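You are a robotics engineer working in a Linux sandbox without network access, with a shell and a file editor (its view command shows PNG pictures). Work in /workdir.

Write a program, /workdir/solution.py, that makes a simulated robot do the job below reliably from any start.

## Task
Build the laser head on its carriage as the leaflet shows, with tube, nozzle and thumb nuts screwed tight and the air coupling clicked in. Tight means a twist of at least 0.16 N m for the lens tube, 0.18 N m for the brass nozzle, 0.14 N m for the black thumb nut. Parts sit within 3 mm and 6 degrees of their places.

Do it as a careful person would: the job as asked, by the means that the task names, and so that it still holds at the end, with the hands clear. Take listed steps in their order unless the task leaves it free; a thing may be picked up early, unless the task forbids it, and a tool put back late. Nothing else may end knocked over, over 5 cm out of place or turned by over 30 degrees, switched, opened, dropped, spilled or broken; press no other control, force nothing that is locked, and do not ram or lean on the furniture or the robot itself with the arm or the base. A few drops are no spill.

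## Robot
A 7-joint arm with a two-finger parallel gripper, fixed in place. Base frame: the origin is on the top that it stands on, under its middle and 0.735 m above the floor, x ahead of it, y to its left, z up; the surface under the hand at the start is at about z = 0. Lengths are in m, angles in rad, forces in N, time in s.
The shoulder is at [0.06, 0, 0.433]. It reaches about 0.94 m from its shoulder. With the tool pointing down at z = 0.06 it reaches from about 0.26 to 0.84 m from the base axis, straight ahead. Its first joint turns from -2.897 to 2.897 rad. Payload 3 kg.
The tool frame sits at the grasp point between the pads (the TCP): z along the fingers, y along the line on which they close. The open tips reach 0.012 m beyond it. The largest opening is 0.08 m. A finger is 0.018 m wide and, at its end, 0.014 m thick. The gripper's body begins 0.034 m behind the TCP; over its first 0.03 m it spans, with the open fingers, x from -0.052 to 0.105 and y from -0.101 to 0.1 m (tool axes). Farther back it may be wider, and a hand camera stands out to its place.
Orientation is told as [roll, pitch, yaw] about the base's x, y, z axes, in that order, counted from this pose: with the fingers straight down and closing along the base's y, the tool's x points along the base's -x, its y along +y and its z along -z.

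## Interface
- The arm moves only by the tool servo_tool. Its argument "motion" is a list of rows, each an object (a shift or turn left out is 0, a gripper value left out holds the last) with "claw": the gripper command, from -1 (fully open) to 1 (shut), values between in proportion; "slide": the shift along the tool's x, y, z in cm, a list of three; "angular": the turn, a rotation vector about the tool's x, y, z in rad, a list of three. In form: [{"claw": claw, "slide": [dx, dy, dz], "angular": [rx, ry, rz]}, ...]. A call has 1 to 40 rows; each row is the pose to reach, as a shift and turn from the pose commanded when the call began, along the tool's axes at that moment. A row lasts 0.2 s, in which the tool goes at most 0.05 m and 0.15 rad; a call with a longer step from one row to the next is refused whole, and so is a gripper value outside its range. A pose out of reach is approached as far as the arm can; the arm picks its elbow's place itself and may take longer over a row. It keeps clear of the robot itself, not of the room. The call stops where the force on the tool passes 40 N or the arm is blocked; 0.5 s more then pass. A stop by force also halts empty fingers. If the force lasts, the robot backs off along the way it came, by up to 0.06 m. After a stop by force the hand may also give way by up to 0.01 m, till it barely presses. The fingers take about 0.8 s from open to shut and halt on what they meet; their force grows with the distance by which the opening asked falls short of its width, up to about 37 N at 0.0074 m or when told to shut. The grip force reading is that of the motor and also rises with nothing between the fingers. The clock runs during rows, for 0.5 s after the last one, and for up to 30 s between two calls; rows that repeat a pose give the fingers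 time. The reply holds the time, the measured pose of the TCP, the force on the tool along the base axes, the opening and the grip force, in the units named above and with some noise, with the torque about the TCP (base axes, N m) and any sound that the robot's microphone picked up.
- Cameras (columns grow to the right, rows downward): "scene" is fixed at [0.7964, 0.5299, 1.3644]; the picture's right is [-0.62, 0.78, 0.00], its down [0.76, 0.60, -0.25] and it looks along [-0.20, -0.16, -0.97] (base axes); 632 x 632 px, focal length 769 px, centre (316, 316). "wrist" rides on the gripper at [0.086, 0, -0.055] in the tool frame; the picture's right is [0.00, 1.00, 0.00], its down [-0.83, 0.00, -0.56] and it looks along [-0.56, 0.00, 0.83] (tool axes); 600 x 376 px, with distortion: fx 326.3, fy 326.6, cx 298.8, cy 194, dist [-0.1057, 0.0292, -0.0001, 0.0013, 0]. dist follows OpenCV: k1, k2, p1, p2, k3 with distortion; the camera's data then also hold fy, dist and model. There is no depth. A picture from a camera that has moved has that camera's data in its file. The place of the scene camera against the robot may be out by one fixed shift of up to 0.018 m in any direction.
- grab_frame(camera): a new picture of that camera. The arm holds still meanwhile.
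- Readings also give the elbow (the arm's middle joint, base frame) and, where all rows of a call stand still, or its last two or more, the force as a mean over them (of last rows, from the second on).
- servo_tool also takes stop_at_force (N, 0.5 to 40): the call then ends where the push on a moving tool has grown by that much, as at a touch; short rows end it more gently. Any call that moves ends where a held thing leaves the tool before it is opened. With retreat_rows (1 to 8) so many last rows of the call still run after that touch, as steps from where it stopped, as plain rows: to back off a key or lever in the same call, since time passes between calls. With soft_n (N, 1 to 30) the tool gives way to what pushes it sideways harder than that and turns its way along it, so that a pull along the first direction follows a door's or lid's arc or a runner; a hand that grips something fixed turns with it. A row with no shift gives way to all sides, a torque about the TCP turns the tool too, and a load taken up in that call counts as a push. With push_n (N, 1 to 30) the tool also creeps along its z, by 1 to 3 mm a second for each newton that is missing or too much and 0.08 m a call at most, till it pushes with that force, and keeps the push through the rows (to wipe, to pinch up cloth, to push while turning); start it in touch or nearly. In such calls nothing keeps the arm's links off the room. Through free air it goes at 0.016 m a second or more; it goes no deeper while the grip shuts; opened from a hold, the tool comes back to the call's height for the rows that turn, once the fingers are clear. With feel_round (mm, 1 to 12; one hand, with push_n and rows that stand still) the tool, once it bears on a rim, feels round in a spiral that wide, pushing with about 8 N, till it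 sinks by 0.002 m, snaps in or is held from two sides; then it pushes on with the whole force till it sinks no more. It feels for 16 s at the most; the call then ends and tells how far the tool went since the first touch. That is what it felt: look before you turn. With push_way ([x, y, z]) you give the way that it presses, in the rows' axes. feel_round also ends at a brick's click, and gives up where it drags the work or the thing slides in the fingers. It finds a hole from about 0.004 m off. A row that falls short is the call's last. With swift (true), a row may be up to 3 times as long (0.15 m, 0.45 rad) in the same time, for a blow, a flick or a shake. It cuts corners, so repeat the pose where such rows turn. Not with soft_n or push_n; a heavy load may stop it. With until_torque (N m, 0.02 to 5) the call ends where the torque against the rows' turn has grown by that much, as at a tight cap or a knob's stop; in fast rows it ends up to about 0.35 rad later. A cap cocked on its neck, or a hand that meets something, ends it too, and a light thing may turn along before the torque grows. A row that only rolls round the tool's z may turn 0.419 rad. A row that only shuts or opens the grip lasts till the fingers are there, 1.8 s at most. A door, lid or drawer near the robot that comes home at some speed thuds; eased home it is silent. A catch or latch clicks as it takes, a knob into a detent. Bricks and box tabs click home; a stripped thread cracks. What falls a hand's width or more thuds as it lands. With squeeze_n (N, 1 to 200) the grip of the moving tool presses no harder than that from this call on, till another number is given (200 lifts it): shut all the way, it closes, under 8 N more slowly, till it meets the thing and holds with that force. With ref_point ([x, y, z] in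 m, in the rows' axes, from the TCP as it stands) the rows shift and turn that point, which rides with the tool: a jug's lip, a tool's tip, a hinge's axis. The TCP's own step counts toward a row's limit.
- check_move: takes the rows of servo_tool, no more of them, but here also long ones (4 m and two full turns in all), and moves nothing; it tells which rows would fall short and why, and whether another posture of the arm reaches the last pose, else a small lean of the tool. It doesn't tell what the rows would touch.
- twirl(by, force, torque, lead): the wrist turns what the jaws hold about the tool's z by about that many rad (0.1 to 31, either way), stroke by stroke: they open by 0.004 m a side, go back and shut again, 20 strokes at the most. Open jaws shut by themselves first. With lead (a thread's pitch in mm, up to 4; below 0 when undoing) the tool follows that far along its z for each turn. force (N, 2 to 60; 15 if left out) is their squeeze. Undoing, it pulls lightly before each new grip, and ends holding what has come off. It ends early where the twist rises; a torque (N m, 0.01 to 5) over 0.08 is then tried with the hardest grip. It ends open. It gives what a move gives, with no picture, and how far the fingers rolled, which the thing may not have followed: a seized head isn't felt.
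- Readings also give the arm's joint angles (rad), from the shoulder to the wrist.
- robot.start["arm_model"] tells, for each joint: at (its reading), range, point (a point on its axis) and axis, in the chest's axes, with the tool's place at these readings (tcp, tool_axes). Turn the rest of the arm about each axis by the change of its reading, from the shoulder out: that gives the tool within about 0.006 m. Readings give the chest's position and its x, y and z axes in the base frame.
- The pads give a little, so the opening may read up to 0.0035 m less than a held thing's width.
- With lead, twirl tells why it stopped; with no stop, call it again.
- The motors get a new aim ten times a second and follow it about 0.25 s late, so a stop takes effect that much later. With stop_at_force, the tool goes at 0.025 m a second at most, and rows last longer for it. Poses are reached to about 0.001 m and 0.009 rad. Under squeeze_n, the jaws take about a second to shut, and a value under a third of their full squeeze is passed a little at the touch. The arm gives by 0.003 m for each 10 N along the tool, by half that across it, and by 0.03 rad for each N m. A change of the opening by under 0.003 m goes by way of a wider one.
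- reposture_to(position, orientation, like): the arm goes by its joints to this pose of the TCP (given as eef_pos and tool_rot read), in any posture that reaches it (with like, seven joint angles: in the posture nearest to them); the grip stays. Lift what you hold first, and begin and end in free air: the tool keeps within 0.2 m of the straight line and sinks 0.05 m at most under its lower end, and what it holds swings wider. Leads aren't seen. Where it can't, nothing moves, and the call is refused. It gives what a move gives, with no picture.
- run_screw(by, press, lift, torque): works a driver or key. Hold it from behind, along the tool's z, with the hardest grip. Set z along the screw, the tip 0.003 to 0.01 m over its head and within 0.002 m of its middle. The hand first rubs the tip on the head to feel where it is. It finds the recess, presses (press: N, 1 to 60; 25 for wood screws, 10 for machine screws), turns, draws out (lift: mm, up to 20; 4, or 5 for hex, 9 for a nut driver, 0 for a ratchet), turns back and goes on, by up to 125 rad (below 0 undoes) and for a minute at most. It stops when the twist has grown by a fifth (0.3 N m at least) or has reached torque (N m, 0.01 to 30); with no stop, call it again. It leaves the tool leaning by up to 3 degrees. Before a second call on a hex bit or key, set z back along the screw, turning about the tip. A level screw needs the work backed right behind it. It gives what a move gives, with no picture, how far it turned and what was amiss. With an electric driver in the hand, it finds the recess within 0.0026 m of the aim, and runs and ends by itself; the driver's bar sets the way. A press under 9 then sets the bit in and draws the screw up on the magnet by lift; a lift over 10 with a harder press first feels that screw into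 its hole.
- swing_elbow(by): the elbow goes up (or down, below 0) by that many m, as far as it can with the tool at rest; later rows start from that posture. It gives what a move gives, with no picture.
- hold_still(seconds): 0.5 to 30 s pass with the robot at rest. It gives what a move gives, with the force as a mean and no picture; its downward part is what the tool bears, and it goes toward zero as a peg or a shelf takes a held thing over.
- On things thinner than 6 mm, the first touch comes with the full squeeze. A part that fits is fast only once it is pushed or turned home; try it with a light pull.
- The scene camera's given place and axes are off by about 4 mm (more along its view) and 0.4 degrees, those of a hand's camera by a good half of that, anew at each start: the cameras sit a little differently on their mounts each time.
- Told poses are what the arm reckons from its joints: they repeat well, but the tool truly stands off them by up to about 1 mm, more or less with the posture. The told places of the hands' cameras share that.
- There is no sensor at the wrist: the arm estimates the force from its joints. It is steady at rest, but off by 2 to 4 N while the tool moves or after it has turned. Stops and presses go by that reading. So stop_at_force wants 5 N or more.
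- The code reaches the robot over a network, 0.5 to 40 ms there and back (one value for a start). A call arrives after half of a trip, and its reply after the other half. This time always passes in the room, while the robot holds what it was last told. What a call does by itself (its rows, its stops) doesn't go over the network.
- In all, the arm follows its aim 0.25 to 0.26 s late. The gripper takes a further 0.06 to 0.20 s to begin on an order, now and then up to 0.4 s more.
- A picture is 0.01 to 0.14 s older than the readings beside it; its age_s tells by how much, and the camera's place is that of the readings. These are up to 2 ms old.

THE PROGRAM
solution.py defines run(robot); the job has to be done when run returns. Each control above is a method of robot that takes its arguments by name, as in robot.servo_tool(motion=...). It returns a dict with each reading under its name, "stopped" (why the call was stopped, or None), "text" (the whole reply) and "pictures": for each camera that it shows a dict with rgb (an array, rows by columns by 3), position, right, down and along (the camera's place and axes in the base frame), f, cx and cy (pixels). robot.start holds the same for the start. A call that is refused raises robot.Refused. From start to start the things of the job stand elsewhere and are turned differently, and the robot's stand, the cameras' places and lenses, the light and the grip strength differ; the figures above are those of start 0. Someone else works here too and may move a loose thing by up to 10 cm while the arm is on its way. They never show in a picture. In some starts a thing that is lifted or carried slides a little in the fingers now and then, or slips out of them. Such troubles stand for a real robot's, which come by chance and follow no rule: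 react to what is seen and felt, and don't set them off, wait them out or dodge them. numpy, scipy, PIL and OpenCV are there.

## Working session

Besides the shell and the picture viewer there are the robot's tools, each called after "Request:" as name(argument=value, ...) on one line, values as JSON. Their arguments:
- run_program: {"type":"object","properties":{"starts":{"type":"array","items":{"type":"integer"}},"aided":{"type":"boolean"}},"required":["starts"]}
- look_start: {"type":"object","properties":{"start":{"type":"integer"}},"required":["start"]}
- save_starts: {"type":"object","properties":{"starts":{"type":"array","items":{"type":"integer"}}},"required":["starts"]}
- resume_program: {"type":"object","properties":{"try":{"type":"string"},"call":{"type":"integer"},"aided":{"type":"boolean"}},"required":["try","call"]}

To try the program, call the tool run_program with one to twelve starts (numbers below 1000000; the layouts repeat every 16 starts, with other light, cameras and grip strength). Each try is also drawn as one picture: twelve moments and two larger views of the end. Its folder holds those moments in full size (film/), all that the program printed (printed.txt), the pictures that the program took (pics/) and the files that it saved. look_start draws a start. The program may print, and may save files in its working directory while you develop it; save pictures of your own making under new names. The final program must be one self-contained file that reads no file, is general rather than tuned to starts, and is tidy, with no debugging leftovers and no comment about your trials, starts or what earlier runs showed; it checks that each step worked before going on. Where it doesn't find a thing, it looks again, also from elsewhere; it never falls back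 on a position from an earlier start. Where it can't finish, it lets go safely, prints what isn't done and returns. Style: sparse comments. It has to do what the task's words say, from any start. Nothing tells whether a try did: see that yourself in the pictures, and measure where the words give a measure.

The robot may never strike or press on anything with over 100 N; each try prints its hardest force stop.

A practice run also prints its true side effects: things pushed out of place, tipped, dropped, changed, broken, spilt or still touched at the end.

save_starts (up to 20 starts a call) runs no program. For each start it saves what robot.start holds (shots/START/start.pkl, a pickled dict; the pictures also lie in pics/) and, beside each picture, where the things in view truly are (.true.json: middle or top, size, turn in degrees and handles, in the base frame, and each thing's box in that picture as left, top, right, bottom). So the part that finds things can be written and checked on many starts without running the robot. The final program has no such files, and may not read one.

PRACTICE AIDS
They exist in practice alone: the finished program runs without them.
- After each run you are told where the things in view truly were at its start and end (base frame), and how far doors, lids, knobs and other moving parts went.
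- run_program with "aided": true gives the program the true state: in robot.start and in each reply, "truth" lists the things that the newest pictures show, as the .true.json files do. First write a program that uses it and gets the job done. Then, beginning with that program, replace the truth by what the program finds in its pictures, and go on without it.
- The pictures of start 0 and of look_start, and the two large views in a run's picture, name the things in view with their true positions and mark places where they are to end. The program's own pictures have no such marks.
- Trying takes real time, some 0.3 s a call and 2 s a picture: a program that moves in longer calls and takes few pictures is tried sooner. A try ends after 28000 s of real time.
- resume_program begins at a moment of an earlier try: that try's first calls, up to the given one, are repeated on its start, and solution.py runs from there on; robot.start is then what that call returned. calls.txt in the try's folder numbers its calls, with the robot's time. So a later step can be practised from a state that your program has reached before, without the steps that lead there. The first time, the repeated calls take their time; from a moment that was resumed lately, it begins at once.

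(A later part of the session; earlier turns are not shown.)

```bash
cd /workdir && cat src/50_room.py src/60_arm.py
```

```text
# ---------------------------------------------------------------- the hand among its obstacles

TOOL_DOWN = np.diag([-1.0, 1.0, -1.0])
TIP = 0.012


class Pose:
    """A place of the TCP; yaw turns the tool about the vertical, tilt then raises its camera side."""

    def __init__(self, p, yaw, tilt=0.0):
        self.p, self.yaw, self.tilt = np.array(p, float), float(yaw), float(tilt)
        self.axes = turn_z(yaw) @ turn((0, tilt, 0)) @ TOOL_DOWN

    def shifted(self, by):
        return Pose(self.p + by, self.yaw, self.tilt)

    def at(self, p):
        return Pose(p, self.yaw, self.tilt)

    def back(self, distance):
        return self.shifted(-distance * self.axes[:, 2])


def box_points(low, high, step):
    """Points on the faces of a box."""
    axes = [np.linspace(a, b, max(2, int(np.ceil((b - a) / step)) + 1)) for a, b in zip(low, high)]
    points = np.stack(np.meshgrid(*axes), -1).reshape(-1, 3)
    return points[(np.isclose(points, low) | np.isclose(points, high)).any(1)]


HAND_BODY = np.vstack([
    box_points((-0.019, -0.101, -0.100), (0.019, 0.101, -0.035), 0.02),
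    box_points((-0.052, -0.015, -0.081), (-0.030, 0.015, -0.044), 0.015),
    (0.089, 0, -0.067) + box_points((-0.0125, -0.014, -0.0125), (0.0125, 0.014, 0.0125), 0.014) @ turn((0, 0.6, 0)),
    circle((0, 0, -0.108), 0.045, 14)[0], circle((0, 0, -0.14), 0.045, 14)[0],
    box_points((-0.02, -0.086, -0.135), (0.03, -0.05, -0.108), 0.03)])
FINGER = np.vstack([box_points((-0.009, 0, -0.006), (0.009, 0.014, TIP), 0.006),
                    box_points((-0.010, 0.010, -0.020), (0.010, 0.021, -0.016), 0.01),
                    box_points((-0.0105, 0.010, -0.034), (0.0105, 0.027, -0.026), 0.01)])


def finger_points(opening):
    one = FINGER + (0, opening / 2, 0)
    return np.vstack([one, one * (1, -1, 1)])


class Box:
    def __init__(self, origin, axes, low, high):
        low, high = np.array(low, float), np.array(high, float)
        self.middle, self.axes, self.half = origin + axes @ (low + high) / 2, axes, (high - low) / 2
        self.radius = float(np.linalg.norm(self.half))

    def distance(self, points):
        d = np.abs((points - self.middle) @ self.axes) - self.half
        return np.linalg.norm(np.maximum(d, 0), axis=-1) + np.minimum(d.max(-1), 0)

    def hides(self, points, eye):
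        return behind_box((points - self.middle) @ self.axes, (eye - self.middle) @ self.axes, -self.half, self.half)


class Cylinder:
    def __init__(self, foot, radius, height, axis=UP):
        self.middle, self.axis, self.half = foot + axis * height / 2, axis, np.array([radius, height / 2])
        self.radius = float(np.linalg.norm(self.half))

    def distance(self, points):
        rel = points - self.middle
        lengthwise = rel @ self.axis
        across = np.linalg.norm(rel - lengthwise[..., None] * self.axis, axis=-1)
        d = np.stack([across, np.abs(lengthwise)], -1) - self.half
        return np.linalg.norm(np.maximum(d, 0), axis=-1) + np.minimum(d.max(-1), 0)


def gap(points, solids):
    """For each set of points (the last axis but one) its least distance from the solids, 0.1 m at most."""
    middle = points.mean(-2)
    reach = np.linalg.norm(points - middle[..., None, :], axis=-1).max(-1)
    least = np.full(points.shape[:-2], 0.1)
    for solid in solids:
        near = solid.distance(middle) - reach < least
        if near.any():
            least[near] = np.minimum(least[near], solid.distance(points[near]).min(-1))
    return least


def carried(poses, points):
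    """Points of the tool's frame at each pose."""
    return np.array([pose.p for pose in poses])[:, None] + points @ np.array([pose.axes.T for pose in poses])


LEAFLET_WIDTH, LEAFLET_LENGTH, LEAFLET_LEAN = 0.42, 0.305, 0.49


def greenness(view):
    """How much each pixel looks like the bench, in light or shade."""
    tint = tints(cv2.GaussianBlur(view.light, (0, 0), 1.0)) - bench_tint(view)
    return (np.clip((0.5 - tint[..., 0]) / 0.2, 0, 1) * np.clip((0.55 - np.abs(tint[..., 1])) / 0.2, 0, 1)
            * np.clip(tint[..., 2] + 3.5, 0, 1)).astype(np.float32)


class Bench:
    """A map of where the bare bench has been seen."""
    LOW, SHAPE, STEP = np.array([-0.3, -1.0]), (350, 500), 0.004

    def __init__(self):
        self.green = np.zeros(self.SHAPE[::-1], np.float32)

    def add(self, view):
        level, known = level_map(view, greenness(view), self.LOW, self.SHAPE, self.STEP, 0.0)
        self.green = np.maximum(self.green, level * known)

    def at(self, points):
        cells = (np.asarray(points)[..., :2] - self.LOW) / self.STEP
        flat = cells.reshape(-1, 2)
        values = ndimage.map_coordinates(self.green, flat.T[::-1], order=1)
        return values.reshape(cells.shape[:-1])

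    def find_leaflet(self, origin, axes):
        """The middle of the leaflet's foot behind the carriage, its axes, and how well it shows."""
        row = np.linspace(-0.2, 0.2, 21)
        inside = np.array([[x, y, 0] for x in row for y in (0.006, 0.016)])
        before = np.array([[x, y, 0] for x in row for y in (-0.006, -0.016)])
        beside = np.array([[s * x, y, 0] for s in (-1, 1) for x in (0.222, 0.235) for y in (0.004, 0.012)])
        feet = np.array([[x, y, 0] for x in np.arange(-0.25, 0.25, 0.008) for y in np.arange(0.09, 0.33, 0.004)])
        feet, best = origin + feet @ axes.T, (-9.0, None, None)
        for yaw in np.radians(np.arange(-16, 17, 2)):
            frame = axes @ turn_z(yaw)
            a, b, c = (self.at(feet[:, None] + z @ frame.T).mean(1) for z in (inside, before, beside))
            score = b - a + 0.25 * c
            if score.max() > best[0]:
                best = (float(score.max()), feet[score.argmax()], frame)
        return best[1], best[2], best[0]


# ---------------------------------------------------------------- the arm

class Trouble(Exception):
    """A step did not work."""


class Kinematics:
    def __init__(self, start):
        model = start["arm_model"]
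        origin, frame = np.array(start["chest position"]), np.array(start["chest axes"]).T
        self.zero, self.limits = np.array(model["at"]), np.array(model["range"])
        self.points = origin + np.array(model["point"]) @ frame.T
        self.axes = unit(np.array(model["axis"]) @ frame.T)
        self.tcp = origin + frame @ np.array(model["tcp"])
        self.tool = Rotation.from_euler("xyz", start["tool_rot"]).as_matrix() @ TOOL_DOWN
        self.shoulder = self.points[0]

    def forward(self, q):
        """TCP, tool axes, joint points and joint axes for each row of joint angles."""
        frame, shift = np.tile(np.eye(3), (len(q), 1, 1)), np.zeros((len(q), 3))
        points, axes = [], []
        for k in range(7):
            points.append(shift + frame @ self.points[k])
            axes.append(frame @ self.axes[k])
            frame = frame @ Rotation.from_rotvec(np.outer(q[:, k] - self.zero[k], self.axes[k])).as_matrix()
            shift = points[-1] - frame @ self.points[k]
        return shift + frame @ self.tcp, frame @ self.tool, np.stack(points, 1), np.stack(axes, 1)

    def azimuth(self, p):
        return bearing(p - self.shoulder)

    def twist(self, pose):
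        """The tool's yaw against the arm's direction, as the last joint has to give it."""
        middle = -self.limits[6].mean()
        return middle + wrap(pose.yaw - self.azimuth(pose.p) - middle)

    def solve(self, poses, slack=0.06):
        """Elbow-up postures for the poses: whether each is in reach, its joint angles and joint points."""
        goal, goal_axes = np.array([pose.p for pose in poses]), np.array([pose.axes for pose in poses])
        q = np.array([[self.azimuth(pose.p), 0.6, 0, 2.0, 0, 0.6, -self.twist(pose)] for pose in poses])
        low, high = self.limits[:, 0] + slack, self.limits[:, 1] - slack
        low[3] = 0.6
        mobility = np.array([1, 1, 0.15, 1, 1, 1, 1])
        for _ in range(40):
            q = np.clip(q, low, high)
            tcp, tool, points, axes = self.forward(q)
            miss = np.c_[goal - tcp, 0.3 * Rotation.from_matrix(goal_axes @ tool.transpose(0, 2, 1)).as_rotvec()]
            if np.abs(miss).max() < 2e-4:
                break
            slope = np.concatenate([np.cross(axes, tcp[:, None] - points), 0.3 * axes], 2) * mobility[:, None]
            square = slope.transpose(0, 2, 1) @ slope + 1e-4 * np.eye(6)
            step = (slope @ np.linalg.solve(square, miss[..., None]))[..., 0] * mobility
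            q = q + step / np.maximum(1, np.abs(step).max(1, keepdims=True) / 0.4)
        return np.abs(miss).max(1) < 8e-4, q, points

    @staticmethod
    def link_gap(points, solids):
        """The distance of the forearm and wrist from the solids and from the bench."""
        elbow, wrist, flange = points[:, 3], points[:, 4], points[:, 6]
        least = np.full(len(points), 0.1)
        balls = [(wrist, 0.085), (flange, 0.06)] + [(wrist + t * (elbow - wrist), 0.075) for t in (0.25, 0.5, 0.75)]
        for middle, radius in balls:
            least = np.minimum(least, middle[:, 2] - radius)
            for solid in solids:
                least = np.minimum(least, solid.distance(middle) - radius)
        return least


class Arm:
    """Moves the tool and keeps track of the pose that it was last told."""

    def __init__(self, robot):
        self.robot, self.state = robot, robot.start
        self.kin = Kinematics(robot.start)
        self.fix = np.zeros(6)
        self.resync()

    @property
    def tcp(self):
        return np.array(self.state["eef_pos"], float)

    @property
    def axes(self):
        return Rotation.from_euler("xyz", self.state["tool_rot"]).as_matrix() @ TOOL_DOWN

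    @property
    def opening(self):
        return float(self.state["opening"])

    @property
    def pose(self):
        """The told pose, without any roll."""
        level = self.aim_axes @ TOOL_DOWN
        yaw = bearing(level[:, 1]) - np.pi / 2
        tilt = float(np.arctan2(-level[2, 0], level[2, 2]))
        return Pose(self.aim, yaw, tilt if abs(tilt) > 0.03 else 0.0)

    def resync(self):
        self.aim, self.aim_axes, self.agreed = self.tcp, self.axes, 1

    def call(self, name, **arguments):
        self.state = getattr(self.robot, name)(**arguments)
        return self.state

    def rows(self, poses):
        return [{"slide": ((pose.p - self.aim) @ self.aim_axes * 100).tolist(),
                 "angular": Rotation.from_matrix(self.aim_axes.T @ pose.axes).as_rotvec().tolist()} for pose in poses]

    def follow(self, poses, opening=None, free=True, **options):
        """Runs through the poses, one to a row; True if it got to the last."""
        while poses:
            turned = np.cumsum([abs(wrap(b.yaw - a.yaw)) for a, b in zip([self.pose] + poses, poses[:40])])
            count = max(1, int((turned < 2.8).sum()))
            rows, end, poses = self.rows(poses[:count]), poses[count - 1], poses[count:]
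            if opening is not None:
                rows[0]["claw"] = float(np.clip(1 - opening / 0.04, -1, 1))
            reply = self.call("servo_tool", motion=rows, **options)
            if reply["stopped"] or "out of reach" in reply["text"] or np.linalg.norm(self.tcp - end.p) > 0.008:
                self.resync()
                return False
            self.aim, self.aim_axes = end.p.copy(), end.axes
            if free:
                # The joints stick, so the measured poses tell the told one only on average.
                self.agreed = min(self.agreed + 1, 5)
                lean = Rotation.from_matrix(self.axes @ self.aim_axes.T).as_rotvec()
                self.aim = self.aim + (self.tcp - self.aim) / self.agreed
                self.aim_axes = turn(lean / self.agreed) @ self.aim_axes
        return True

    def steps(self, a, b, pace=0.04, swing=False):
        """Poses from a to b, on a straight line or swinging round the shoulder."""
        kin = self.kin
        round_by = wrap(kin.azimuth(b.p) - kin.azimuth(a.p))
        yaw_by = kin.twist(b) - kin.twist(a) + round_by if swing else wrap(b.yaw - a.yaw)
        radii = [apart(pose.p, kin.shoulder) for pose in (a, b)]
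        length = np.linalg.norm(b.p - a.p)
        if swing:
            length = np.linalg.norm([max(radii) * round_by, radii[1] - radii[0], b.p[2] - a.p[2]])
        count = int(np.ceil(max(length / pace, np.hypot(yaw_by, b.tilt - a.tilt) / 0.125, 1)))
        shares = np.arange(1, count + 1) / count
        if count > 2:
            shares = np.r_[0.4 / count, shares[:-1], 1 - 0.35 / count, 1]
        poses = []
        for t in shares:
            p = a.p + t * (b.p - a.p)
            if swing:
                out = (radii[0] + t * (radii[1] - radii[0])) * heading(kin.azimuth(a.p) + t * round_by)
                p = at_height(kin.shoulder + out, p[2])
            poses.append(Pose(p, a.yaw + t * yaw_by, a.tilt + t * (b.tilt - a.tilt)))
        return poses

    def move(self, goal, pace=0.03, **options):
        return self.follow(self.steps(self.pose, goal, pace), **options)

    def feel(self, goal, force=6.0):
        """Goes slowly toward the goal; True if it touched something on the way."""
        return not self.move(goal, 0.005, free=False, stop_at_force=force)

    def jaws(self, opening, **options):
        self.call("servo_tool", motion=[{"claw": float(np.clip(1 - opening / 0.04, -1, 1))}], **options)

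    def in_reach(self, poses):
        return "fall short" not in self.robot.check_move(motion=self.rows(poses))["text"]

    def look(self):
        picture = self.robot.grab_frame(camera="wrist")["pictures"]["wrist"]
        return View(picture, self.fix, (self.tcp, self.axes, self.opening))
```

```bash
cd /workdir && cat src/70_cell.py
```

```text
# ---------------------------------------------------------------- what stands where, and the ways between

CAMERA_AT, CAMERA_WAY = np.array([0.086, 0, -0.055]), np.array([-0.56, 0, 0.83])
ROBOT_STAND = Box(np.zeros(3), np.eye(3), (-0.25, -0.132, 0.069), (0.151, 0.212, 0.101))
ROBOT_TRUNK = [Cylinder(np.array([0.06, 0, 0.1]), 0.07, 0.4), Cylinder(np.array([0.02, 0.04, 0]), 0.11, 0.07)]
PLATFORMS = [((-0.058, 0, 0), (0.058, 0.052, 0.06)), ((-0.064, -0.056, 0), (0.064, 0.058, 0.034)),
             ((0.173, 0.074, 0), (0.269, 0.118, 0.016)), ((-0.085, -0.0795, 0), (0.085, 0.0795, 0.008))]
OVER_PARTS = 0.05


class Ground:
    """The fixed things: the carriage, the drilled block beside it and the leaflet behind it."""

    def __init__(self, pose, bench):
        self.origin, self.yaw, self.frame = at_height(pose, 0), pose[3], turn_z(pose[3])
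        self.platforms = [Box(self.origin, self.frame, low, high) for low, high in PLATFORMS]
        self.posts = [Cylinder(self.spot(BOSS, 0), 0.011, 0.068)]
        self.posts += [Cylinder(self.spot(stud, 0), 0.004, STUD_TOP) for stud in STUDS]
        self.fitted = []
        self.find_leaflet(bench)

    def find_leaflet(self, bench):
        foot, frame, score = bench.find_leaflet(self.origin, self.frame)
        leaning, half = frame @ turn((-LEAFLET_LEAN, 0, 0)), LEAFLET_WIDTH / 2 + 0.008
        self.leaflet_known = score > 0.75
        self.sheet = Box(foot, leaning, (-half, 0, -0.01), (half, 0.1, LEAFLET_LENGTH))
        doubt = Box(foot, leaning, (-half - 0.15, 0, -0.01), (half + 0.15, 0.1, LEAFLET_LENGTH))
        self.wall = Box(foot, frame, (-2, 0.19, -1), (2, 1, 1.5))
        self.tall = [self.sheet if self.leaflet_known else doubt, self.wall]

    def spot(self, xy, z):
        return self.origin + self.frame @ (xy[0], xy[1], z)

    def solids(self):
        fitted = [part.solid() for part in self.fitted]
        return [ROBOT_STAND] + ROBOT_TRUNK + self.tall + self.platforms + self.posts + fitted

    def hidden(self, points, eye):
        return np.any([box.hides(points, eye) for box in self.platforms + [ROBOT_STAND, self.sheet]], 0)

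    def level(self, point):
        """The height of the surface under the point."""
        tops = [2 * box.half[2] for box in self.platforms if box.distance(at_height(point, 0.004)) < 0]
        return max(tops, default=0.0)

    def land(self, eye, way, height):
        """Where a line of sight first comes to that height over a surface."""
        for top in [2 * box.half[2] for box in self.platforms] + [0.0]:
            point = eye + way * (top + height - eye[2]) / min(way[2], -1e-6)
            if self.level(point) >= top:
                break
        return point

    def may_hold(self, point, fallen):
        """Whether a loose part can be there."""
        x, y, _ = (point - self.origin) @ self.frame
        if abs(x) > 0.7 or y < -0.6 or min(self.sheet.distance(point), self.wall.distance(point)) < 0:
            return False
        if not fallen:
            return self.level(point) < 0.01
        return all(solid.distance(point) > 0.003 for solid in self.posts + [part.solid() for part in self.fitted])


class Cell:
    """The robot at its bench: it finds things and gets about."""

    def __init__(self, robot):
        self.robot, self.arm, self.bench = robot, Arm(robot), Bench()
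        self.ground, self.sightings, self.fallen = None, [], False
        self.load = np.zeros((0, 3))

    @property
    def parts(self):
        """The loose parts, the surest first; of two readings of one thing, the better backed."""
        parts = []
        for part in sorted(self.sightings, key=lambda part: -part.votes):
            if part.votes > 0.12 and not any(collide(part, other) or collide(other, part) for other in parts):
                parts.append(part)
        return parts

    def forget(self, part):
        self.sightings = [other for other in self.sightings if not (collide(part, other) or collide(other, part))]

    def note(self, view):
        """Brings the map up to date with the view; returns the parts that it shows."""
        found = find_parts(view, self.ground, self.fallen, self.parts)
        green, kept = greenness(view), []
        for part in found:
            part.votes = part.trust - 0.55
        for old in self.sightings:
            same = [part for part in found if (part.kind, part.rest) == (old.kind, old.rest)
                    and np.linalg.norm(part.middle - old.middle) < 0.004 + 3 * max(part.grain, old.grain)]
            if same:
                same[0].votes = old.votes = min(old.votes + max(same[0].votes, 0), 1.5)
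                if same[0].trust > old.trust - 0.2:
                    continue
                found.remove(same[0])
            elif view.pixel_size(old.middle) < 1.3 * MM and old.shown(view, self.ground.hidden) > 0.9:
                bare = sample(green, view.project(old.outline(view.eye, 0.85))[None]).mean() > 0.9
                old.votes -= 2.0 if bare else 0.3
            kept.append(old)
        self.sightings = [part for part in kept + found if part.votes > 0]
        return found

    def solids(self, without=None):
        return self.ground.solids() + [part.solid() for part in self.parts if not (without and collide(part, without))]

    def room(self, poses, opening, without=None, load=None):
        """For each pose the least distance of the hand and its load from the things around."""
        solids = self.solids(without)
        low = np.vstack([finger_points(opening), self.load if load is None else load])
        body = carried(poses, HAND_BODY)
        return np.minimum(np.minimum(gap(body, solids), body[..., 2].min(1)), gap(carried(poses, low), solids))

    def reachable(self, poses, slack=0.06):
        ok, _, points = self.arm.kin.solve(poses, slack)
        return ok & (self.arm.kin.link_gap(points, self.ground.tall) > 0.004)

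    def routes(self, start, goal, pace):
        """Ways from the start to the goal that pass over the loose parts, the lowest and straightest first."""
        arm = self.arm
        hanging = np.vstack([finger_points(0.02), self.load])
        lowest = carried([start, goal], hanging)[..., 2].min(1)
        hub = arm.kin.shoulder + 0.5 * heading(arm.kin.azimuth(self.ground.spot((0, -0.12), 0)))
        if apart(start.p, goal.p) < 0.02 and abs(wrap(start.yaw - goal.yaw)) + abs(start.tilt - goal.tilt) < 0.4:
            yield arm.steps(start, goal, pace)
        for by_hub in (False, True):
            for height in (OVER_PARTS, 0.08, 0.11, 0.15, 0.22, 0.32):
                for backward in (False, True) if start.tilt or goal.tilt else (False,):
                    rises = np.maximum(height - lowest, 0)
                    stops = [pose.back(rise / np.cos(pose.tilt)) if backward else pose.shifted(rise * UP)
                             for pose, rise in zip((start, goal), rises)]
                    if by_hub:
                        z = max(stop.p[2] for stop in stops)
                        stops[1:1] = [Pose(at_height(hub, z), arm.kin.twist(stop) + arm.kin.azimuth(hub), stop.tilt)
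                                      for stop in stops]
                    poses, stops = [], [start] + stops + [goal]
                    for a, b in zip(stops, stops[1:]):
                        if np.linalg.norm(a.p - b.p) + abs(wrap(a.yaw - b.yaw)) + abs(a.tilt - b.tilt) > 1e-5:
                            poses += arm.steps(a, b, pace, swing=True) + [b]
                    yield poses

    def route(self, goal, opening, pace):
        start = self.arm.pose
        wanted = min(0.014, self.room([start, goal], opening).min() - 0.001)
        best = (-1.0, None)
        for poses in self.routes(start, goal, pace):
            room = self.room(poses + [a.at((a.p + b.p) / 2) for a, b in zip(poses, poses[1:])], opening).min()
            if room > best[0] and self.reachable(poses, 0.0).all():
                best = (room, poses)
                if room >= wanted:
                    return poses
        if best[0] < min(wanted, 0.004):
            raise Trouble("there is no clear way")
        return best[1]

    def travel(self, goal, opening=None, pace=0.04):
        """Goes to the goal through free air."""
        arm = self.arm
        width = max(arm.opening, opening or 0)
        for _ in range(2):
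            if arm.follow(self.route(goal, width, pace), opening):
                if abs(arm.state["joint angles"][2]) > 0.45 and self.room([goal], width)[0] > 0.02:
                    arm.call("swing_elbow", by=0.2)
                return
            if arm.state["stopped"]:
                raise Trouble(f"a move was stopped ({arm.state['stopped']})")
        raise Trouble("a pose was out of reach")

    def in_sight(self, eyes, point, without=None):
        line = point + np.linspace(0.06, 1, 40)[:, None] * (eyes[:, None] - point)
        return gap(line, self.solids(without)) > 0

    def outlook(self, point, distance, without=None, avoid=()):
        """A near pose from which the hand's camera sees the point, from another side than the avoided eyes."""
        arm, options = self.arm, []
        for tilt in (0.3, 0.0, -0.3, 0.55, -0.6):
            for yaw in arm.kin.azimuth(point) + np.radians(np.arange(-105, 200, 15)):
                axes = Pose(point, yaw, tilt).axes
                for far, aside in ((1.0, 0.0), (1.3, 0.0), (1.3, 0.3), (1.3, -0.3)):
                    eye = point - far * distance * axes @ turn((0, -aside, 0)) @ CAMERA_WAY
                    pose = Pose(eye - axes @ CAMERA_AT, yaw, tilt)
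                    cost = 0.3 * abs(arm.kin.twist(pose) - arm.kin.twist(arm.pose)) + 2 * abs(tilt - 0.2)
                    cost += 3 * (far - 1) + 2 * abs(aside)
                    cost += sum(20 * max(0, unit(eye - point) @ unit(other - point) - 0.8) for other in avoid)
                    if pose.p[2] > OVER_PARTS + 0.015:
                        options.append((cost, pose, eye))
        options.sort(key=lambda option: option[0])
        for first in range(0, len(options), 50):
            _, poses, eyes = zip(*options[first:first + 50])
            good = self.reachable(poses, 0.12) & (self.room(poses, 0.08) > 0.015)
            good &= self.in_sight(np.array(eyes), point + 0.004 * UP, without)
            if good.any():
                return poses[good.argmax()]
        return None

    def look_at(self, point, distance, without=None, avoid=()):
        """A view of the point, or None if the camera cannot be brought to it."""
        pose = self.outlook(point, distance, without, avoid)
        if pose is None:
            return None
        try:
            self.travel(pose, 0.08)
        except Trouble:
            return None
        return self.arm.look()

    def sweep(self, near, distance, views):
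        """Views of the bench that the given ones do not show well, the nearest places first."""
        ground, views = self.ground, list(views)
        x, y = np.meshgrid(np.arange(-0.51, 0.52, 0.03), np.arange(-0.42, 0.31, 0.03))
        cells = ground.origin + np.stack([x, y, 0 * x + 0.01], -1) @ ground.frame.T
        reach = np.linalg.norm((cells - self.arm.kin.shoulder)[..., :2], axis=-1)
        unseen = (reach < 0.88) & (gap(cells[..., None, :], ground.tall + ground.platforms[:3]) > 0.008)
        unseen &= ROBOT_STAND.distance(cells + 0.075 * UP) > 0
        weight = np.exp(-np.linalg.norm(cells - near, axis=-1) / 0.15)
        while True:
            for view in views:
                sharp = view.pixel_size(cells) < distance / 230
                unseen &= ~(sharp & view.shows(view.project(cells), 25) & ~ground.hidden(cells, view.eye))
            if not unseen.any():
                return
            worth = ndimage.gaussian_filter(unseen * weight, 8 * distance) * unseen
            target = np.unravel_index(worth.argmax(), worth.shape)
            unseen &= np.linalg.norm(cells - cells[target], axis=-1) > 0.045
            view = self.look_at(cells[target], distance)
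            views = [view] if view else []
            yield from views

    def find_carriage(self):
        """Finds the carriage roughly; the arm gives way and looks itself if the fixed camera does not show it."""
        arm, scene = self.arm, View(self.robot.start["pictures"]["scene"])
        pose, share = guess_carriage(scene)
        self.bench.add(scene)
        for azimuth in (0.0, 0.8, -0.8, 1.4, -1.4):
            if share > 0.6:
                break
            high = arm.pose.at(at_height(arm.tcp, max(0.4, arm.tcp[2])))
            goal = Pose(at_height(arm.kin.shoulder + 0.33 * heading(azimuth), 0.42), azimuth, 0.1)
            arm.follow(arm.steps(arm.pose, high) + arm.steps(high, goal, swing=True))
            scene = View(self.robot.grab_frame(camera="scene")["pictures"]["scene"])
            self.bench.add(scene)
            pose, share = max((guess_carriage(scene), guess_carriage(arm.look()), (pose, share)), key=lambda g: g[1])
        if share < 0.5:
            raise Trouble("the carriage was not found")
        self.ground = Ground(pose, self.bench)
        return scene

    def calibrate(self, scene):
        """Measures the carriage from all round, and with it the error of the hand's camera."""
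        arm, views, corners = self.arm, [], []
        pose = rough = np.r_[self.ground.origin, self.ground.yaw]
        twists = [-90, 0, 90, 180][::1 if arm.kin.twist(arm.pose) < np.pi / 4 else -1]
        for count, twist in enumerate(twists + [135, 45, -45]):
            if len(views) == 4:
                break
            yaw = arm.kin.azimuth(pose[:3]) + np.radians(twist)
            eye = (0.21 if count else 0.25) * CAMERA_WAY + (0, 0.055 * (-1) ** count, 0)
            goal = Pose(at_height(pose, 0.035) - Pose(pose[:3], yaw).axes @ (eye + CAMERA_AT), yaw)
            if self.room([goal], 0.08)[0] < 0.02:
                continue
            self.travel(goal, 0.08)
            view = arm.look()
            seen, share = lock_on_carriage(view, pose, 2 if views else 3)
            if share > 0.55:
                views.append(view)
                corners.append(view.project(carriage_corners(seen)))
                pose, arm.fix = reconcile(views, corners, pose, arm.fix)
        x, shares = fit_carriage(views, pose, (0.01, 0.01, 0.0001, 0.03), (3, 2, 2, 2), arm.fix, CAMERA_SPREAD)
        if len(views) < 3 or min(shares) < 0.5:
            raise Trouble("the carriage was not seen clearly")
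        pose, arm.fix = x[:4], x[4:]
        seen, _ = fit_carriage([scene], rough, (0.01, 0.01, 0.008, 0.02), (4, 3, 2, 2))
        scene.correct(np.r_[scene.told_axes @ (pose[:3] - seen[:3]), 0, 0, 0])
        self.bench = Bench()
        for view in views + [scene]:
            self.bench.add(view)
        self.ground = Ground(pose, self.bench)
        return views

    def survey(self, kinds):
        """Measures the fixed things and maps the parts."""
        views = self.calibrate(self.find_carriage())
        for view in views:
            self.note(view)
        for view in self.sweep(self.ground.origin, 0.3, views):
            self.bench.add(view)
            self.ground.find_leaflet(self.bench)
            self.note(view)
            sure = [part.kind for part in self.parts if part.votes > 0.3]
            if self.ground.leaflet_known and all(sure.count(kind) >= kinds.count(kind) for kind in kinds):
                break
```

```bash
cd /workdir && cat src/80_hand.py src/90_job.py
```

```text
# ---------------------------------------------------------------- picking up and putting down

# For each kind: the TCP's height over the foot of an upright part, and the stretch of it that the pads can hold.
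GRIPS = {"spacer": (13.7, 0, 10), "wheel": (13.7, 3, 8.5), "nut": (14.5, 4, 13), "pointer": (32, 0, 34),
         "coupling": (27, 10.5, 24), "slide": (33, 0, 36), "tube": (30, 4, 28), "lens": (19, 0, 15),
         "ring": (13.7, 0, 8.5), "nozzle": (14.5, 0, 15)}
SQUEEZE, STAND_OFF = 30, 0.055
Grip = namedtuple("Grip", "pose width opening")


class Dropped(Trouble):
    """The part is no longer in the fingers."""


def headroom(tilt):
    """How high the TCP has to be for the hand to clear a level surface."""
    down = -Pose(np.zeros(3), 0, tilt).axes[2]
    return max((FINGER @ down).max() + 0.0015, (HAND_BODY @ down).max() + 0.004)


def width_across(part, way):
    if part.kind == "slide":
        return 0.012 if abs(part.axes[:, 0] @ way) > 0.7 else 0.030
    return 0.0165 if part.kind == "lens" and part.rest == "upright" else 2 * part.shape.radius


def hull_points(part):
    if part.kind == "slide":
        points = box_points((-0.006, -0.015, 0), (0.006, 0.015, part.shape.height), 0.008)
    else:
        points = np.vstack([circle((0, 0, z * MM), r * MM, 12)[0]
                            for z0, z1, r0, r1, _ in part.shape.bands for z, r in ((z0, r0), (z1, r1))])
    return part.foot + points @ part.axes.T


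class Hand(Cell):
    """Handles the parts. `held` is the one in the fingers, in the tool's frame."""

    def __init__(self, robot):
        super().__init__(robot)
        self.held, self.held_opening, self.failed = None, 0.0, []

    def locate(self, kind):
        """The part of this kind that is surest on the map; the bench is searched if there is none."""
        def known():
            parts = [part for part in self.parts if part.kind == kind]
            return max(parts, key=lambda part: min(part.votes, 0.6) - 0.2 * apart(part.middle, near), default=None)

        near = self.arm.tcp * (1, 1, 0)
        for distance in (0.22, 0.3, 0.16):
            views = self.sweep(near, distance, [])
            while not known() and (view := next(views, None)):
                self.note(view)
            if known():
                return known()
            self.fallen = True
        raise Trouble(f"no {kind} was found")

    def grip_poses(self, part, tilt):
        if part.kind == "slide":
            yaws = bearing(part.axes[:, 0]) + np.arange(4) * np.pi / 2
        else:
            yaws = self.arm.pose.yaw + np.radians(np.arange(0, 360, 12))
        height = max(GRIPS[part.kind][0] * MM, headroom(tilt))
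        return [Pose(part.foot + height * UP, yaw, tilt) for yaw in yaws]

    def best_grip(self, part, poses):
        """Of the poses, the one that is in reach, clear of other things, and shows the part on the way in."""
        arm, best = self.arm, (-np.inf, None)
        ready = [pose.back(STAND_OFF) for pose in poses]
        good = self.reachable(poses) & self.reachable(ready) & (self.room(ready, 0.05) > 0.004)
        seen = self.in_sight(carried(ready, CAMERA_AT[None])[:, 0], part.middle, part)
        for pose, in_view in zip(compress(poses, good), seen[good]):
            width = width_across(part, pose.axes[:, 1])
            for play in (0.012, 0.006):
                way_in = [pose.back(d) for d in (0, 0.012, 0.025, 0.04)]
                room = self.room(way_in, width + play, part).min()
                merit = 200 * min(room, 0.008) + 60 * play + 2 * in_view - 8 * width
                merit -= 0.3 * abs(arm.kin.twist(pose) - arm.kin.twist(arm.pose))
                merit -= sum(apart(pose.p, other.p) < 0.01 and abs(wrap(pose.yaw - other.yaw)) < 0.6
                             for other in self.failed)
                if room > 0.0012 and merit > best[0]:
                    best = (merit, Grip(pose, width, width + play))
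        return best[1]

    def choose_grip(self, part):
        for size in (0.0, 0.2, 0.35, 0.5, 0.62, 0.72, 0.82):
            grip = self.best_grip(part, [pose for tilt in {size, -size} for pose in self.grip_poses(part, tilt)])
            if grip:
                return grip
        raise Trouble(f"the {part.kind} cannot be gripped where it is")

    def pick(self, kind):
        """Closes the fingers on a part of this kind, after a last look at it from near."""
        arm = self.arm
        for _ in range(10):
            part = self.locate(kind)
            grip = self.choose_grip(part)
            self.travel(grip.pose.back(STAND_OFF), grip.opening)
            seen = [other for other in self.note(arm.look()) if other.kind == kind and other.trust > 0.65
                    and other.rest == part.rest and apart(other.middle, part.middle) < 0.012]
            if not seen:
                self.failed.append(grip.pose)
                part.votes -= 0.3
                continue
            part, planned = seen[0], grip
            grip = self.choose_grip(part)
            if abs(wrap(grip.pose.yaw - planned.pose.yaw)) + abs(grip.pose.tilt - planned.pose.tilt) > 0.3:
                continue
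            if not arm.move(grip.pose.back(0.04), opening=grip.opening) or arm.feel(grip.pose, 8):
                self.failed.append(grip.pose)
                arm.move(arm.pose.back(0.04))
                continue
            arm.jaws(0, squeeze_n=SQUEEZE)
            if -0.0045 < arm.opening - grip.width < 0.0015:
                return self.take(part)
            self.failed.append(grip.pose)
            arm.jaws(grip.opening)
            arm.move(grip.pose.back(STAND_OFF))
        raise Trouble(f"the {kind} could not be picked up")

    def take(self, part):
        """Notes how the part sits in the fingers, which have squared it to the pads."""
        arm, axes = self.arm, self.arm.axes.T @ part.axes
        lengthwise, closing = unit(axes[:, 2] * (1, 0, 1)), np.array([0, 1.0, 0])
        across = max((closing, -closing, np.cross(closing, lengthwise), np.cross(lengthwise, closing)),
                     key=lambda way: way @ axes[:, 0])
        middle = (part.middle - arm.tcp) @ arm.axes * (1, 0, 1)
        self.hold(Part(part.kind, middle, np.c_[across, np.cross(lengthwise, across), lengthwise], part.rest))
        self.held_opening = arm.opening
        self.forget(part)

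    def hold(self, part):
        self.held, self.load = part, hull_points(part) if part else np.zeros((0, 3))

    def held_now(self):
        arm = self.arm
        return Part(self.held.kind, arm.tcp + arm.axes @ self.held.middle, arm.axes @ self.held.axes, self.held.rest)

    def check_fingers(self):
        arm = self.arm
        if arm.opening < self.held_opening - 0.005 or arm.state["grasp_force"] < 3:
            kind, self.fallen = self.held.kind, True
            self.hold(None)
            raise Dropped(f"the {kind} left the fingers")

    def carry(self, goal):
        try:
            self.travel(goal, pace=0.03)
        finally:
            self.check_fingers()

    @property
    def upright_tilt(self):
        """The tool's tilt at which the held part stands upright."""
        axis = self.held.axes[:, 2]
        return float(np.arctan2(axis[0], -axis[2]))

    def holding_at(self, foot, yaw):
        """The tool's pose that has the held part upright with its foot at that place."""
        pose = Pose(foot, yaw, self.upright_tilt)
        return pose.shifted(-pose.axes @ self.held.foot)

    def measure_hold(self):
        """How far the part lies along the pads from where it is thought to be, and how well it shows."""
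        view, part, axes = self.arm.look(), self.held_now(), self.arm.axes
        before = part.middle
        part.fit([view], [(*0.002 * axes[:, 0], 0, 0, 0), (*0.0005 * axes[:, 1], 0, 0, 0)], (6, 4, 3, 2, 2))
        return (part.middle - before) @ axes, part.share

    def free_place(self, tilt, height):
        """A near pose for putting something down on bare bench where the hand can come straight down on it."""
        arm = self.arm
        x, y = np.meshgrid(np.arange(-0.45, 0.46, 0.03), np.arange(-0.39, 0.1, 0.03))
        spots = self.ground.origin + np.c_[x.ravel(), y.ravel(), 0 * x.ravel()] @ self.ground.frame.T
        reach = np.linalg.norm((spots - arm.kin.shoulder)[:, :2], axis=1)
        bare = self.bench.at(spots[:, None] + circle((0, 0, 0), 0.05, 8)[0]).min(1) > 0.6
        clear = gap(spots[:, None] + 0.01 * UP, self.solids())
        good = bare & (reach > 0.34) & (reach < 0.72) & (clear > 0.04)
        cost = np.linalg.norm(spots - arm.tcp, axis=1) - 4 * np.minimum(clear, 0.08)
        for spot in spots[good][np.argsort(cost[good])][:25]:
            poses = [Pose(spot + height * UP, arm.pose.yaw + by, tilt) for by in np.radians(np.arange(0, 360, 15))]
            poses.sort(key=lambda pose: abs(arm.kin.twist(pose) - arm.kin.twist(arm.pose)))
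            above = [pose.shifted(OVER_PARTS * UP) for pose in poses]
            fits = self.reachable(poses, 0.12) & self.reachable(above, 0.12)
            fits &= self.room(poses, self.held_opening + 0.016) > min(0.02, height + 0.0035 - headroom(tilt))
            fits &= self.room([pose.back(STAND_OFF) for pose in poses], self.held_opening + 0.016) > 0.015
            if fits.any():
                return poses[fits.argmax()]
        raise Trouble("there is no free place on the bench")

    def put_down(self, tilt, rest):
        """Sets the held part on the bench with the tool at that tilt, and draws back."""
        arm = self.arm
        hangs = -(self.load @ Pose(np.zeros(3), 0, tilt).axes[2]).min()
        goal = self.free_place(tilt, max(hangs, headroom(tilt)))
        self.carry(goal.shifted(0.012 * UP))
        arm.feel(goal.shifted(-0.001 * UP), 5)
        part = self.held_now()
        part.rest, part.votes, part.grain = rest, 0.5, 0.002
        self.let_go(0.012)
        arm.move(arm.pose.back(STAND_OFF))
        self.sightings.append(part)

    def let_go(self, play):
        self.arm.jaws(self.held_opening + play)
        self.hold(None)

    def fetch(self, kind):
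        """Ends holding a part of this kind upright, from straight above."""
        for _ in range(6):
            self.pick(kind)
            if abs(self.upright_tilt) < 0.05:
                return
            self.put_down(self.upright_tilt, "upright")
        raise Trouble(f"the {kind} could not be gripped from above")

# ---------------------------------------------------------------- the job

# entry: the height of the part's foot where it meets its place; start: where a push or a turn has to take over;
# seat: where it ends; torque: the twist asked for at a thread.
Step = namedtuple("Step", "name kind xy entry start seat torque")
SIDES = (("left", STUDS[0]), ("right", STUDS[1]))
STEPS = [Step(f"{side} spacer", "spacer", xy, 0.066, 0.034, 0.034, 0) for side, xy in SIDES]
STEPS += [Step(f"{side} wheel", "wheel", xy, 0.066, 0.044, 0.044, 0) for side, xy in SIDES]
STEPS += [Step(f"{side} thumb nut", "nut", xy, 0.066, 0.062, 0.0555, 0.2) for side, xy in SIDES]
STEPS += [Step("air coupling", "coupling", AIR_HOLE, 0.060, 0.055, 0.050, 0),
          Step("pointer", "pointer", POINTER_HOLE, 0.060, 0.042, 0.042, 0),
          Step("mirror slide", "slide", SLOT, 0.060, 0.042, 0.042, 0),
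          Step("lens tube", "tube", BOSS, 0.068, 0.064, 0.060, 0.22),
          Step("lens", "lens", BOSS, 0.096, 0.090, 0.090, 0),
          Step("seal ring", "ring", BOSS, 0.105, 0.096, 0.096, 0),
          Step("nozzle", "nozzle", BOSS, 0.105, 0.092, 0.088, 0.24)]
PITCH = 1.0


class Job(Hand):
    def placing_yaw(self, step):
        arm, ground = self.arm, self.ground
        if step.kind == "slide":
            yaws = [ground.yaw - bearing(Pose(np.zeros(3), 0, self.upright_tilt).axes @ self.held.axes[:, 0])]
        else:
            yaws = ground.yaw + np.radians(np.arange(0, 360, 10))
        poses = [self.holding_at(ground.spot(step.xy, step.start), yaw) for yaw in yaws]
        room = self.room(poses, self.held_opening + 0.008, load=np.zeros((0, 3)))
        turning = np.array([abs(arm.kin.twist(pose) - arm.kin.twist(arm.pose)) for pose in poses])
        merit = 200 * np.minimum(room, 0.008) - 0.3 * turning - 10 * ~self.reachable(poses, 0.15)
        return yaws[merit.argmax()]

    def insert(self, step):
        """Lowers the held part into its place as far as it goes by itself."""
        arm, yaw = self.arm, self.placing_yaw(step)

        def at(z):
            return self.holding_at(self.ground.spot(step.xy, z), yaw)

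        self.carry(at(step.entry + 0.012))
        log('HOLD', step.name, *self.measure_hold())
        arm.move(at(step.entry + 0.002), 0.005)
        log('OFF', (self.held_now().foot - self.ground.spot(step.xy, 0)) @ arm.axes * 1000)
        touched = arm.feel(at(step.start - 0.003), 6)
        log('DOWN', touched, (self.held_now().foot - self.ground.spot(step.xy, 0)) @ arm.axes * 1000)
        self.check_fingers()

    def screw(self, step):
        arm, turned = self.arm, 0.0
        for _ in range(6):
            reply = arm.call("twirl", by=31, force=15, torque=step.torque, lead=PITCH)
            turned += reply["fingers rolled"]
            if "rose to the torque" in reply["text"]:
                break
        arm.resync()
        log('TURNED', turned)

    def click(self, step):
        self.arm.call("servo_tool", motion=[{}] * 10, push_n=15)
        self.arm.resync()
        log('CLICK', (self.held_now().foot - self.ground.spot(step.xy, 0)) * 1000)

    def install(self, step):
        arm = self.arm
        self.fetch(step.kind)
        self.insert(step)
        if step.torque:
            self.screw(step)
            self.hold(None)
        else:
            if step.kind == "coupling":
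                self.click(step)
            self.let_go(0.008)
        arm.move(arm.pose.shifted(STAND_OFF * UP))
        part = Part(step.kind, self.ground.spot(step.xy, step.seat + SHAPES[step.kind].height / 2), self.ground.frame)
        view = arm.look()
        seen = Part(part.kind, part.middle, part.axes).fit([view], np.diag([0.0003, 0.0003, 0.003, 0, 0, 0])[:3], (8, 5, 3, 2, 2), self.ground.hidden)
        log('SEAT', step.name, (seen.middle - part.middle) * 1000, seen.share)
        self.ground.fitted.append(part)


def run(robot):
    job = Job(robot)
    job.survey([step.kind for step in STEPS])
    for step in STEPS:
        job.install(step)
```

```bash
cd /workdir && cat dev/dbg.py dev/main.py dev/mkstate.py dev/lib.py dev/exp.py; ls runs start0 start0/pics
```

```text
import pickle as _pk, time as _tm
_log=open("log.txt","w")
def log(*a): _log.write(" ".join(str(x) for x in a)+"\n"); _log.flush()
np.set_printoptions(precision=4,suppress=True,linewidth=200)
class Tap:
    """Records pictures and calls."""
    def __init__(s,r):
        s.r=r; s.start=r.start; s.Refused=r.Refused; s.n=0; s.last=r.start; s.tag=''; s.truth=r.start.get('truth')
    def __getattr__(s,name):
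        f=getattr(s.r,name)
        def g(**kw):
            r=f(**kw); s.n+=1
            if r.get('truth') is not None: s.truth=r['truth']
            if name=='grab_frame':
                pic=r['pictures'][kw['camera']]
                _pk.dump(dict(pic=pic,cam=kw['camera'],truth=r.get('truth'),tag=s.tag,state={k:v for k,v in s.last.items() if k not in('pictures','truth')}),open(f'g{s.n:04d}.pkl','wb'))
                log(f'  #{s.n} picture',kw['camera'],s.tag)
            elif name!='check_move':
                s.last=r; l=r
                extra=[x[:200] for x in l['text'].split('\n') if not x.startswith(('time','eef_pos','tool_rot','force','ft_torque','opening','grasp_force','joint','elbow','chest','mean'))]
                log(f'  #{s.n}',name[:5],len(kw.get('motion',[])),{k:v for k,v in kw.items() if k!='motion'} or '',l['time'],l['eef_pos'],l['tool_rot'],'F',l['force'],'o',l['opening'],l['grasp_force'],'q',np.round(l['joint angles'],1)[1:].tolist(),extra or '')
            else: log(f'  #{s.n} check',r['text'][:200])
            return r
        return g

def truth_of(robot,kind=None):
    N={'steel spacer':'spacer','white guide wheel':'wheel','black thumb nut':'nut','red dot pointer':'pointer','air coupling':'coupling','blue mirror slide':'slide','lens tube':'tube','mounted lens':'lens','red seal ring':'ring','brass nozzle':'nozzle'}
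    return [(N[t['name']],t['centre'],t['tilt'],t['yaw']) for t in (robot.truth or []) if t['name'] in N and kind in (None,N[t['name']])]
def _wrap(cls,name,before=None,after=None):
    f=getattr(cls,name)
    def g(self,*a,**k):
        if before: before(self,*a,**k)
        try: r=f(self,*a,**k)
        except Trouble as e:
            log('  !',name,type(e).__name__,e); raise
        if after: after(self,r,*a,**k)
        return r
    setattr(cls,name,g)
def _ps(ps): return ' '.join('%s%s(%.3f %.3f t%.2f v%.2f)'%(p.kind,'' if p.rest=='upright' else '/'+p.rest,p.middle[0],p.middle[1],p.trust,p.votes) for p in ps)
def _inst(s,step): s.robot.tag=step.name; log('STEP',step.name,'call',s.robot.n)
def _save(s):
    _pk.dump(dict(fix=s.arm.fix,scene_fix=np.zeros(6),origin=s.ground.origin,frame=s.ground.frame,ground=_pk_ground(s.ground),green=s.bench.green,start={k:v for k,v in s.robot.start.items() if k not in('pictures','truth')}),open('cal.pkl','wb'))
def _pk_ground(g): return (g.origin,g.yaw)
def _surv(s,r,*a): log('MAP',s.ground.origin,np.degrees(s.ground.yaw),s.arm.fix,s.ground.leaflet_known,_ps(s.parts)); _save(s)
_wrap(Job,'install',_inst)
_wrap(Cell,'survey',None,_surv)
_wrap(Cell,'note',None,lambda s,r,*a:log('  saw',_ps(r)))
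_wrap(Cell,'travel')
_wrap(Hand,'choose_grip',None,lambda s,r,p:log('  grip',p.kind,r.pose.p,'tw %.0f tilt %.2f open %.3f'%(np.degrees(s.arm.kin.twist(r.pose)),r.pose.tilt,r.opening)))
_wrap(Hand,'take',None,lambda s,r,p:log('TOOK',p.kind,p.middle,s.held.middle*1000,'open',s.held_opening,truth_of(s.robot,p.kind)))
_run=run
def run(robot):
    t=Tap(robot)
    try: _run(t)
    finally: log('END cpu',_tm.process_time())
import pickle,sys,base64,zlib,numpy as np,re
d=sys.argv[1]; n=int(re.search(r'start(\d+)',d).group(1))
cal=pickle.load(open(d+'/cal.pkl','rb'))
st=cal.get('start') or {k:v for k,v in pickle.load(open(f'/workdir/shots/{n}/start.pkl','rb')).items() if k not in('pictures','truth')}
data=dict(fix=cal['fix'].tolist(),origin=cal['ground'][0].tolist(),yaw=float(cal['ground'][1]),green=(cal['green']*15).round().astype(np.uint8).tobytes(),start=st)
open('/workdir/dev/state.py','w').write('''
import base64 as _b64, zlib as _z
_S=_pk.loads(_z.decompress(_b64.b64decode(%r)))
def resumed(robot,done):
    t=Tap(robot); now=robot.start; t.start=dict(_S['start']); job=Job(t); job.arm.state=now; job.arm.resync()
    job.arm.fix=np.array(_S['fix']); job.bench.green=np.frombuffer(_S['green'],np.uint8).reshape(job.bench.green.shape)/np.float32(15)
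    job.ground=Ground(np.r_[_S['origin'],_S['yaw']],job.bench)
    for step in STEPS[:done]:
        job.ground.fitted.append(Part(step.kind, job.ground.spot(step.xy, step.seat + SHAPES[step.kind].height / 2), job.ground.frame))
    _save(job)
    return job
'''%base64.b64encode(zlib.compress(pickle.dumps(data))).decode())
import glob, pickle, json, sys, time
for f in sorted(glob.glob('/workdir/src/[0-9]*.py')): exec(compile(open(f).read(),f,'exec'))
from cam import grid, up, load
def dots(view,pts,k=3,im=None,col=(255,255,0)):
    if im is None: im=up(view.rgb,k)
    for u,v in view.project(pts):
        cv2.circle(im,(int(round(((u+0.5)*k-0.5)*16)),int(round(((v+0.5)*k-0.5)*16))),12,col,-1,cv2.LINE_AA,4)
    return im
def tapview(f,fix=None):
    g=pickle.load(open(f,'rb')); s=g['state']
    hand=(np.array(s['eef_pos']),Rotation.from_euler('xyz',s['tool_rot']).as_matrix()@TOOL_DOWN,s['opening']) if g['cam']=='wrist' else None
    v=View(g['pic'],fix,hand); v.g=g; return v
np.set_printoptions(precision=4,suppress=True,linewidth=200)
import os
NAMES={'steel spacer':'spacer','white guide wheel':'wheel','black thumb nut':'nut','red dot pointer':'pointer','air coupling':'coupling','blue mirror slide':'slide','lens tube':'tube','mounted lens':'lens','red seal ring':'ring','brass nozzle':'nozzle'}
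def runviews(d):
    cal=pickle.load(open(d+'/cal.pkl','rb'))
    out=[]
    for f in sorted(glob.glob(d+'/g*.pkl')):
        v=tapview(f); v.correct(cal['fix'] if v.g['cam']=='wrist' else cal['scene_fix']); v.f=f; out.append(v)
    return cal,out
RUNS=[d for d in sorted(glob.glob('/workdir/runs/01[01]_*')) if os.path.exists(d+'/cal.pkl')]
def crop(v,p,half=0.03,n=96):
    c=v.project(np.array(p,float)); s=half/v.pixel_size(np.array(p,float))
    M=np.array([[2*s/n,0,c[0]-s],[0,2*s/n,c[1]-s]])
    return cv2.warpAffine(v.rgb,M,(n,n),flags=cv2.INTER_CUBIC|cv2.WARP_INVERSE_MAP)
def trials(job,step,offsets,push,rnd):
    arm=job.arm; yaw=job.placing_yaw(step)
    def at(z,off=(0,0)):
        p=job.holding_at(job.ground.spot(step.xy,z),yaw); return p.shifted(p.axes@(off[0]*MM,off[1]*MM,0))
    def where(): return ((job.held_now().foot-job.ground.spot(step.xy,0))@arm.axes*1000).round(2)
    job.carry(at(step.entry+0.012))
    for off in offsets:
        log('TRY',step.kind,off,*job.measure_hold())
        arm.move(at(step.entry+0.002,off),0.005); log('OFF',where())
        arm.move(at(step.start-0.003,off),0.002,free=False,stop_at_force=5); log('DOWN',where())
        if job.held_now().foot[2]>step.start+0.001:
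            r=arm.call('servo_tool',motion=[{}]*4,push_n=push,feel_round=rnd); arm.resync(); log('FELT',where())
        job.check_fingers()
        arm.move(arm.pose.at(at_height(arm.tcp,at(step.entry+0.012).p[2])),0.005)
    log('LAST',*job.measure_hold())
def run(robot):
    job=resumed(robot,10); step=STEPS[10]
    job.sightings=[Part('lens',np.array([0.63,0.025,0.0075]),np.eye(3))]; job.sightings[0].votes=1; job.sightings[0].grain=0.001
    job.fetch('lens')
    trials(job,step,[(0,0),(0,0),(0,0.8),(0.8,0),(-0.8,0),(0,-1.5),(1.5,1),(-2,1)],5,3)
runs:
002_start1
003_start4
004_start4
005_start4
006_start4
007_start4
009_start14
010_start10
010_start12
011_start0
011_start1
011_start11
011_start13
011_start15
011_start18
011_start3
011_start5
011_start6
011_start7
011_start8
011_start9
012_start2
012_start5
012_start6
013_start6

start0:
pics

start0/pics:
000_scene.json
000_scene.png
000_wrist.json
000_wrist.png
```

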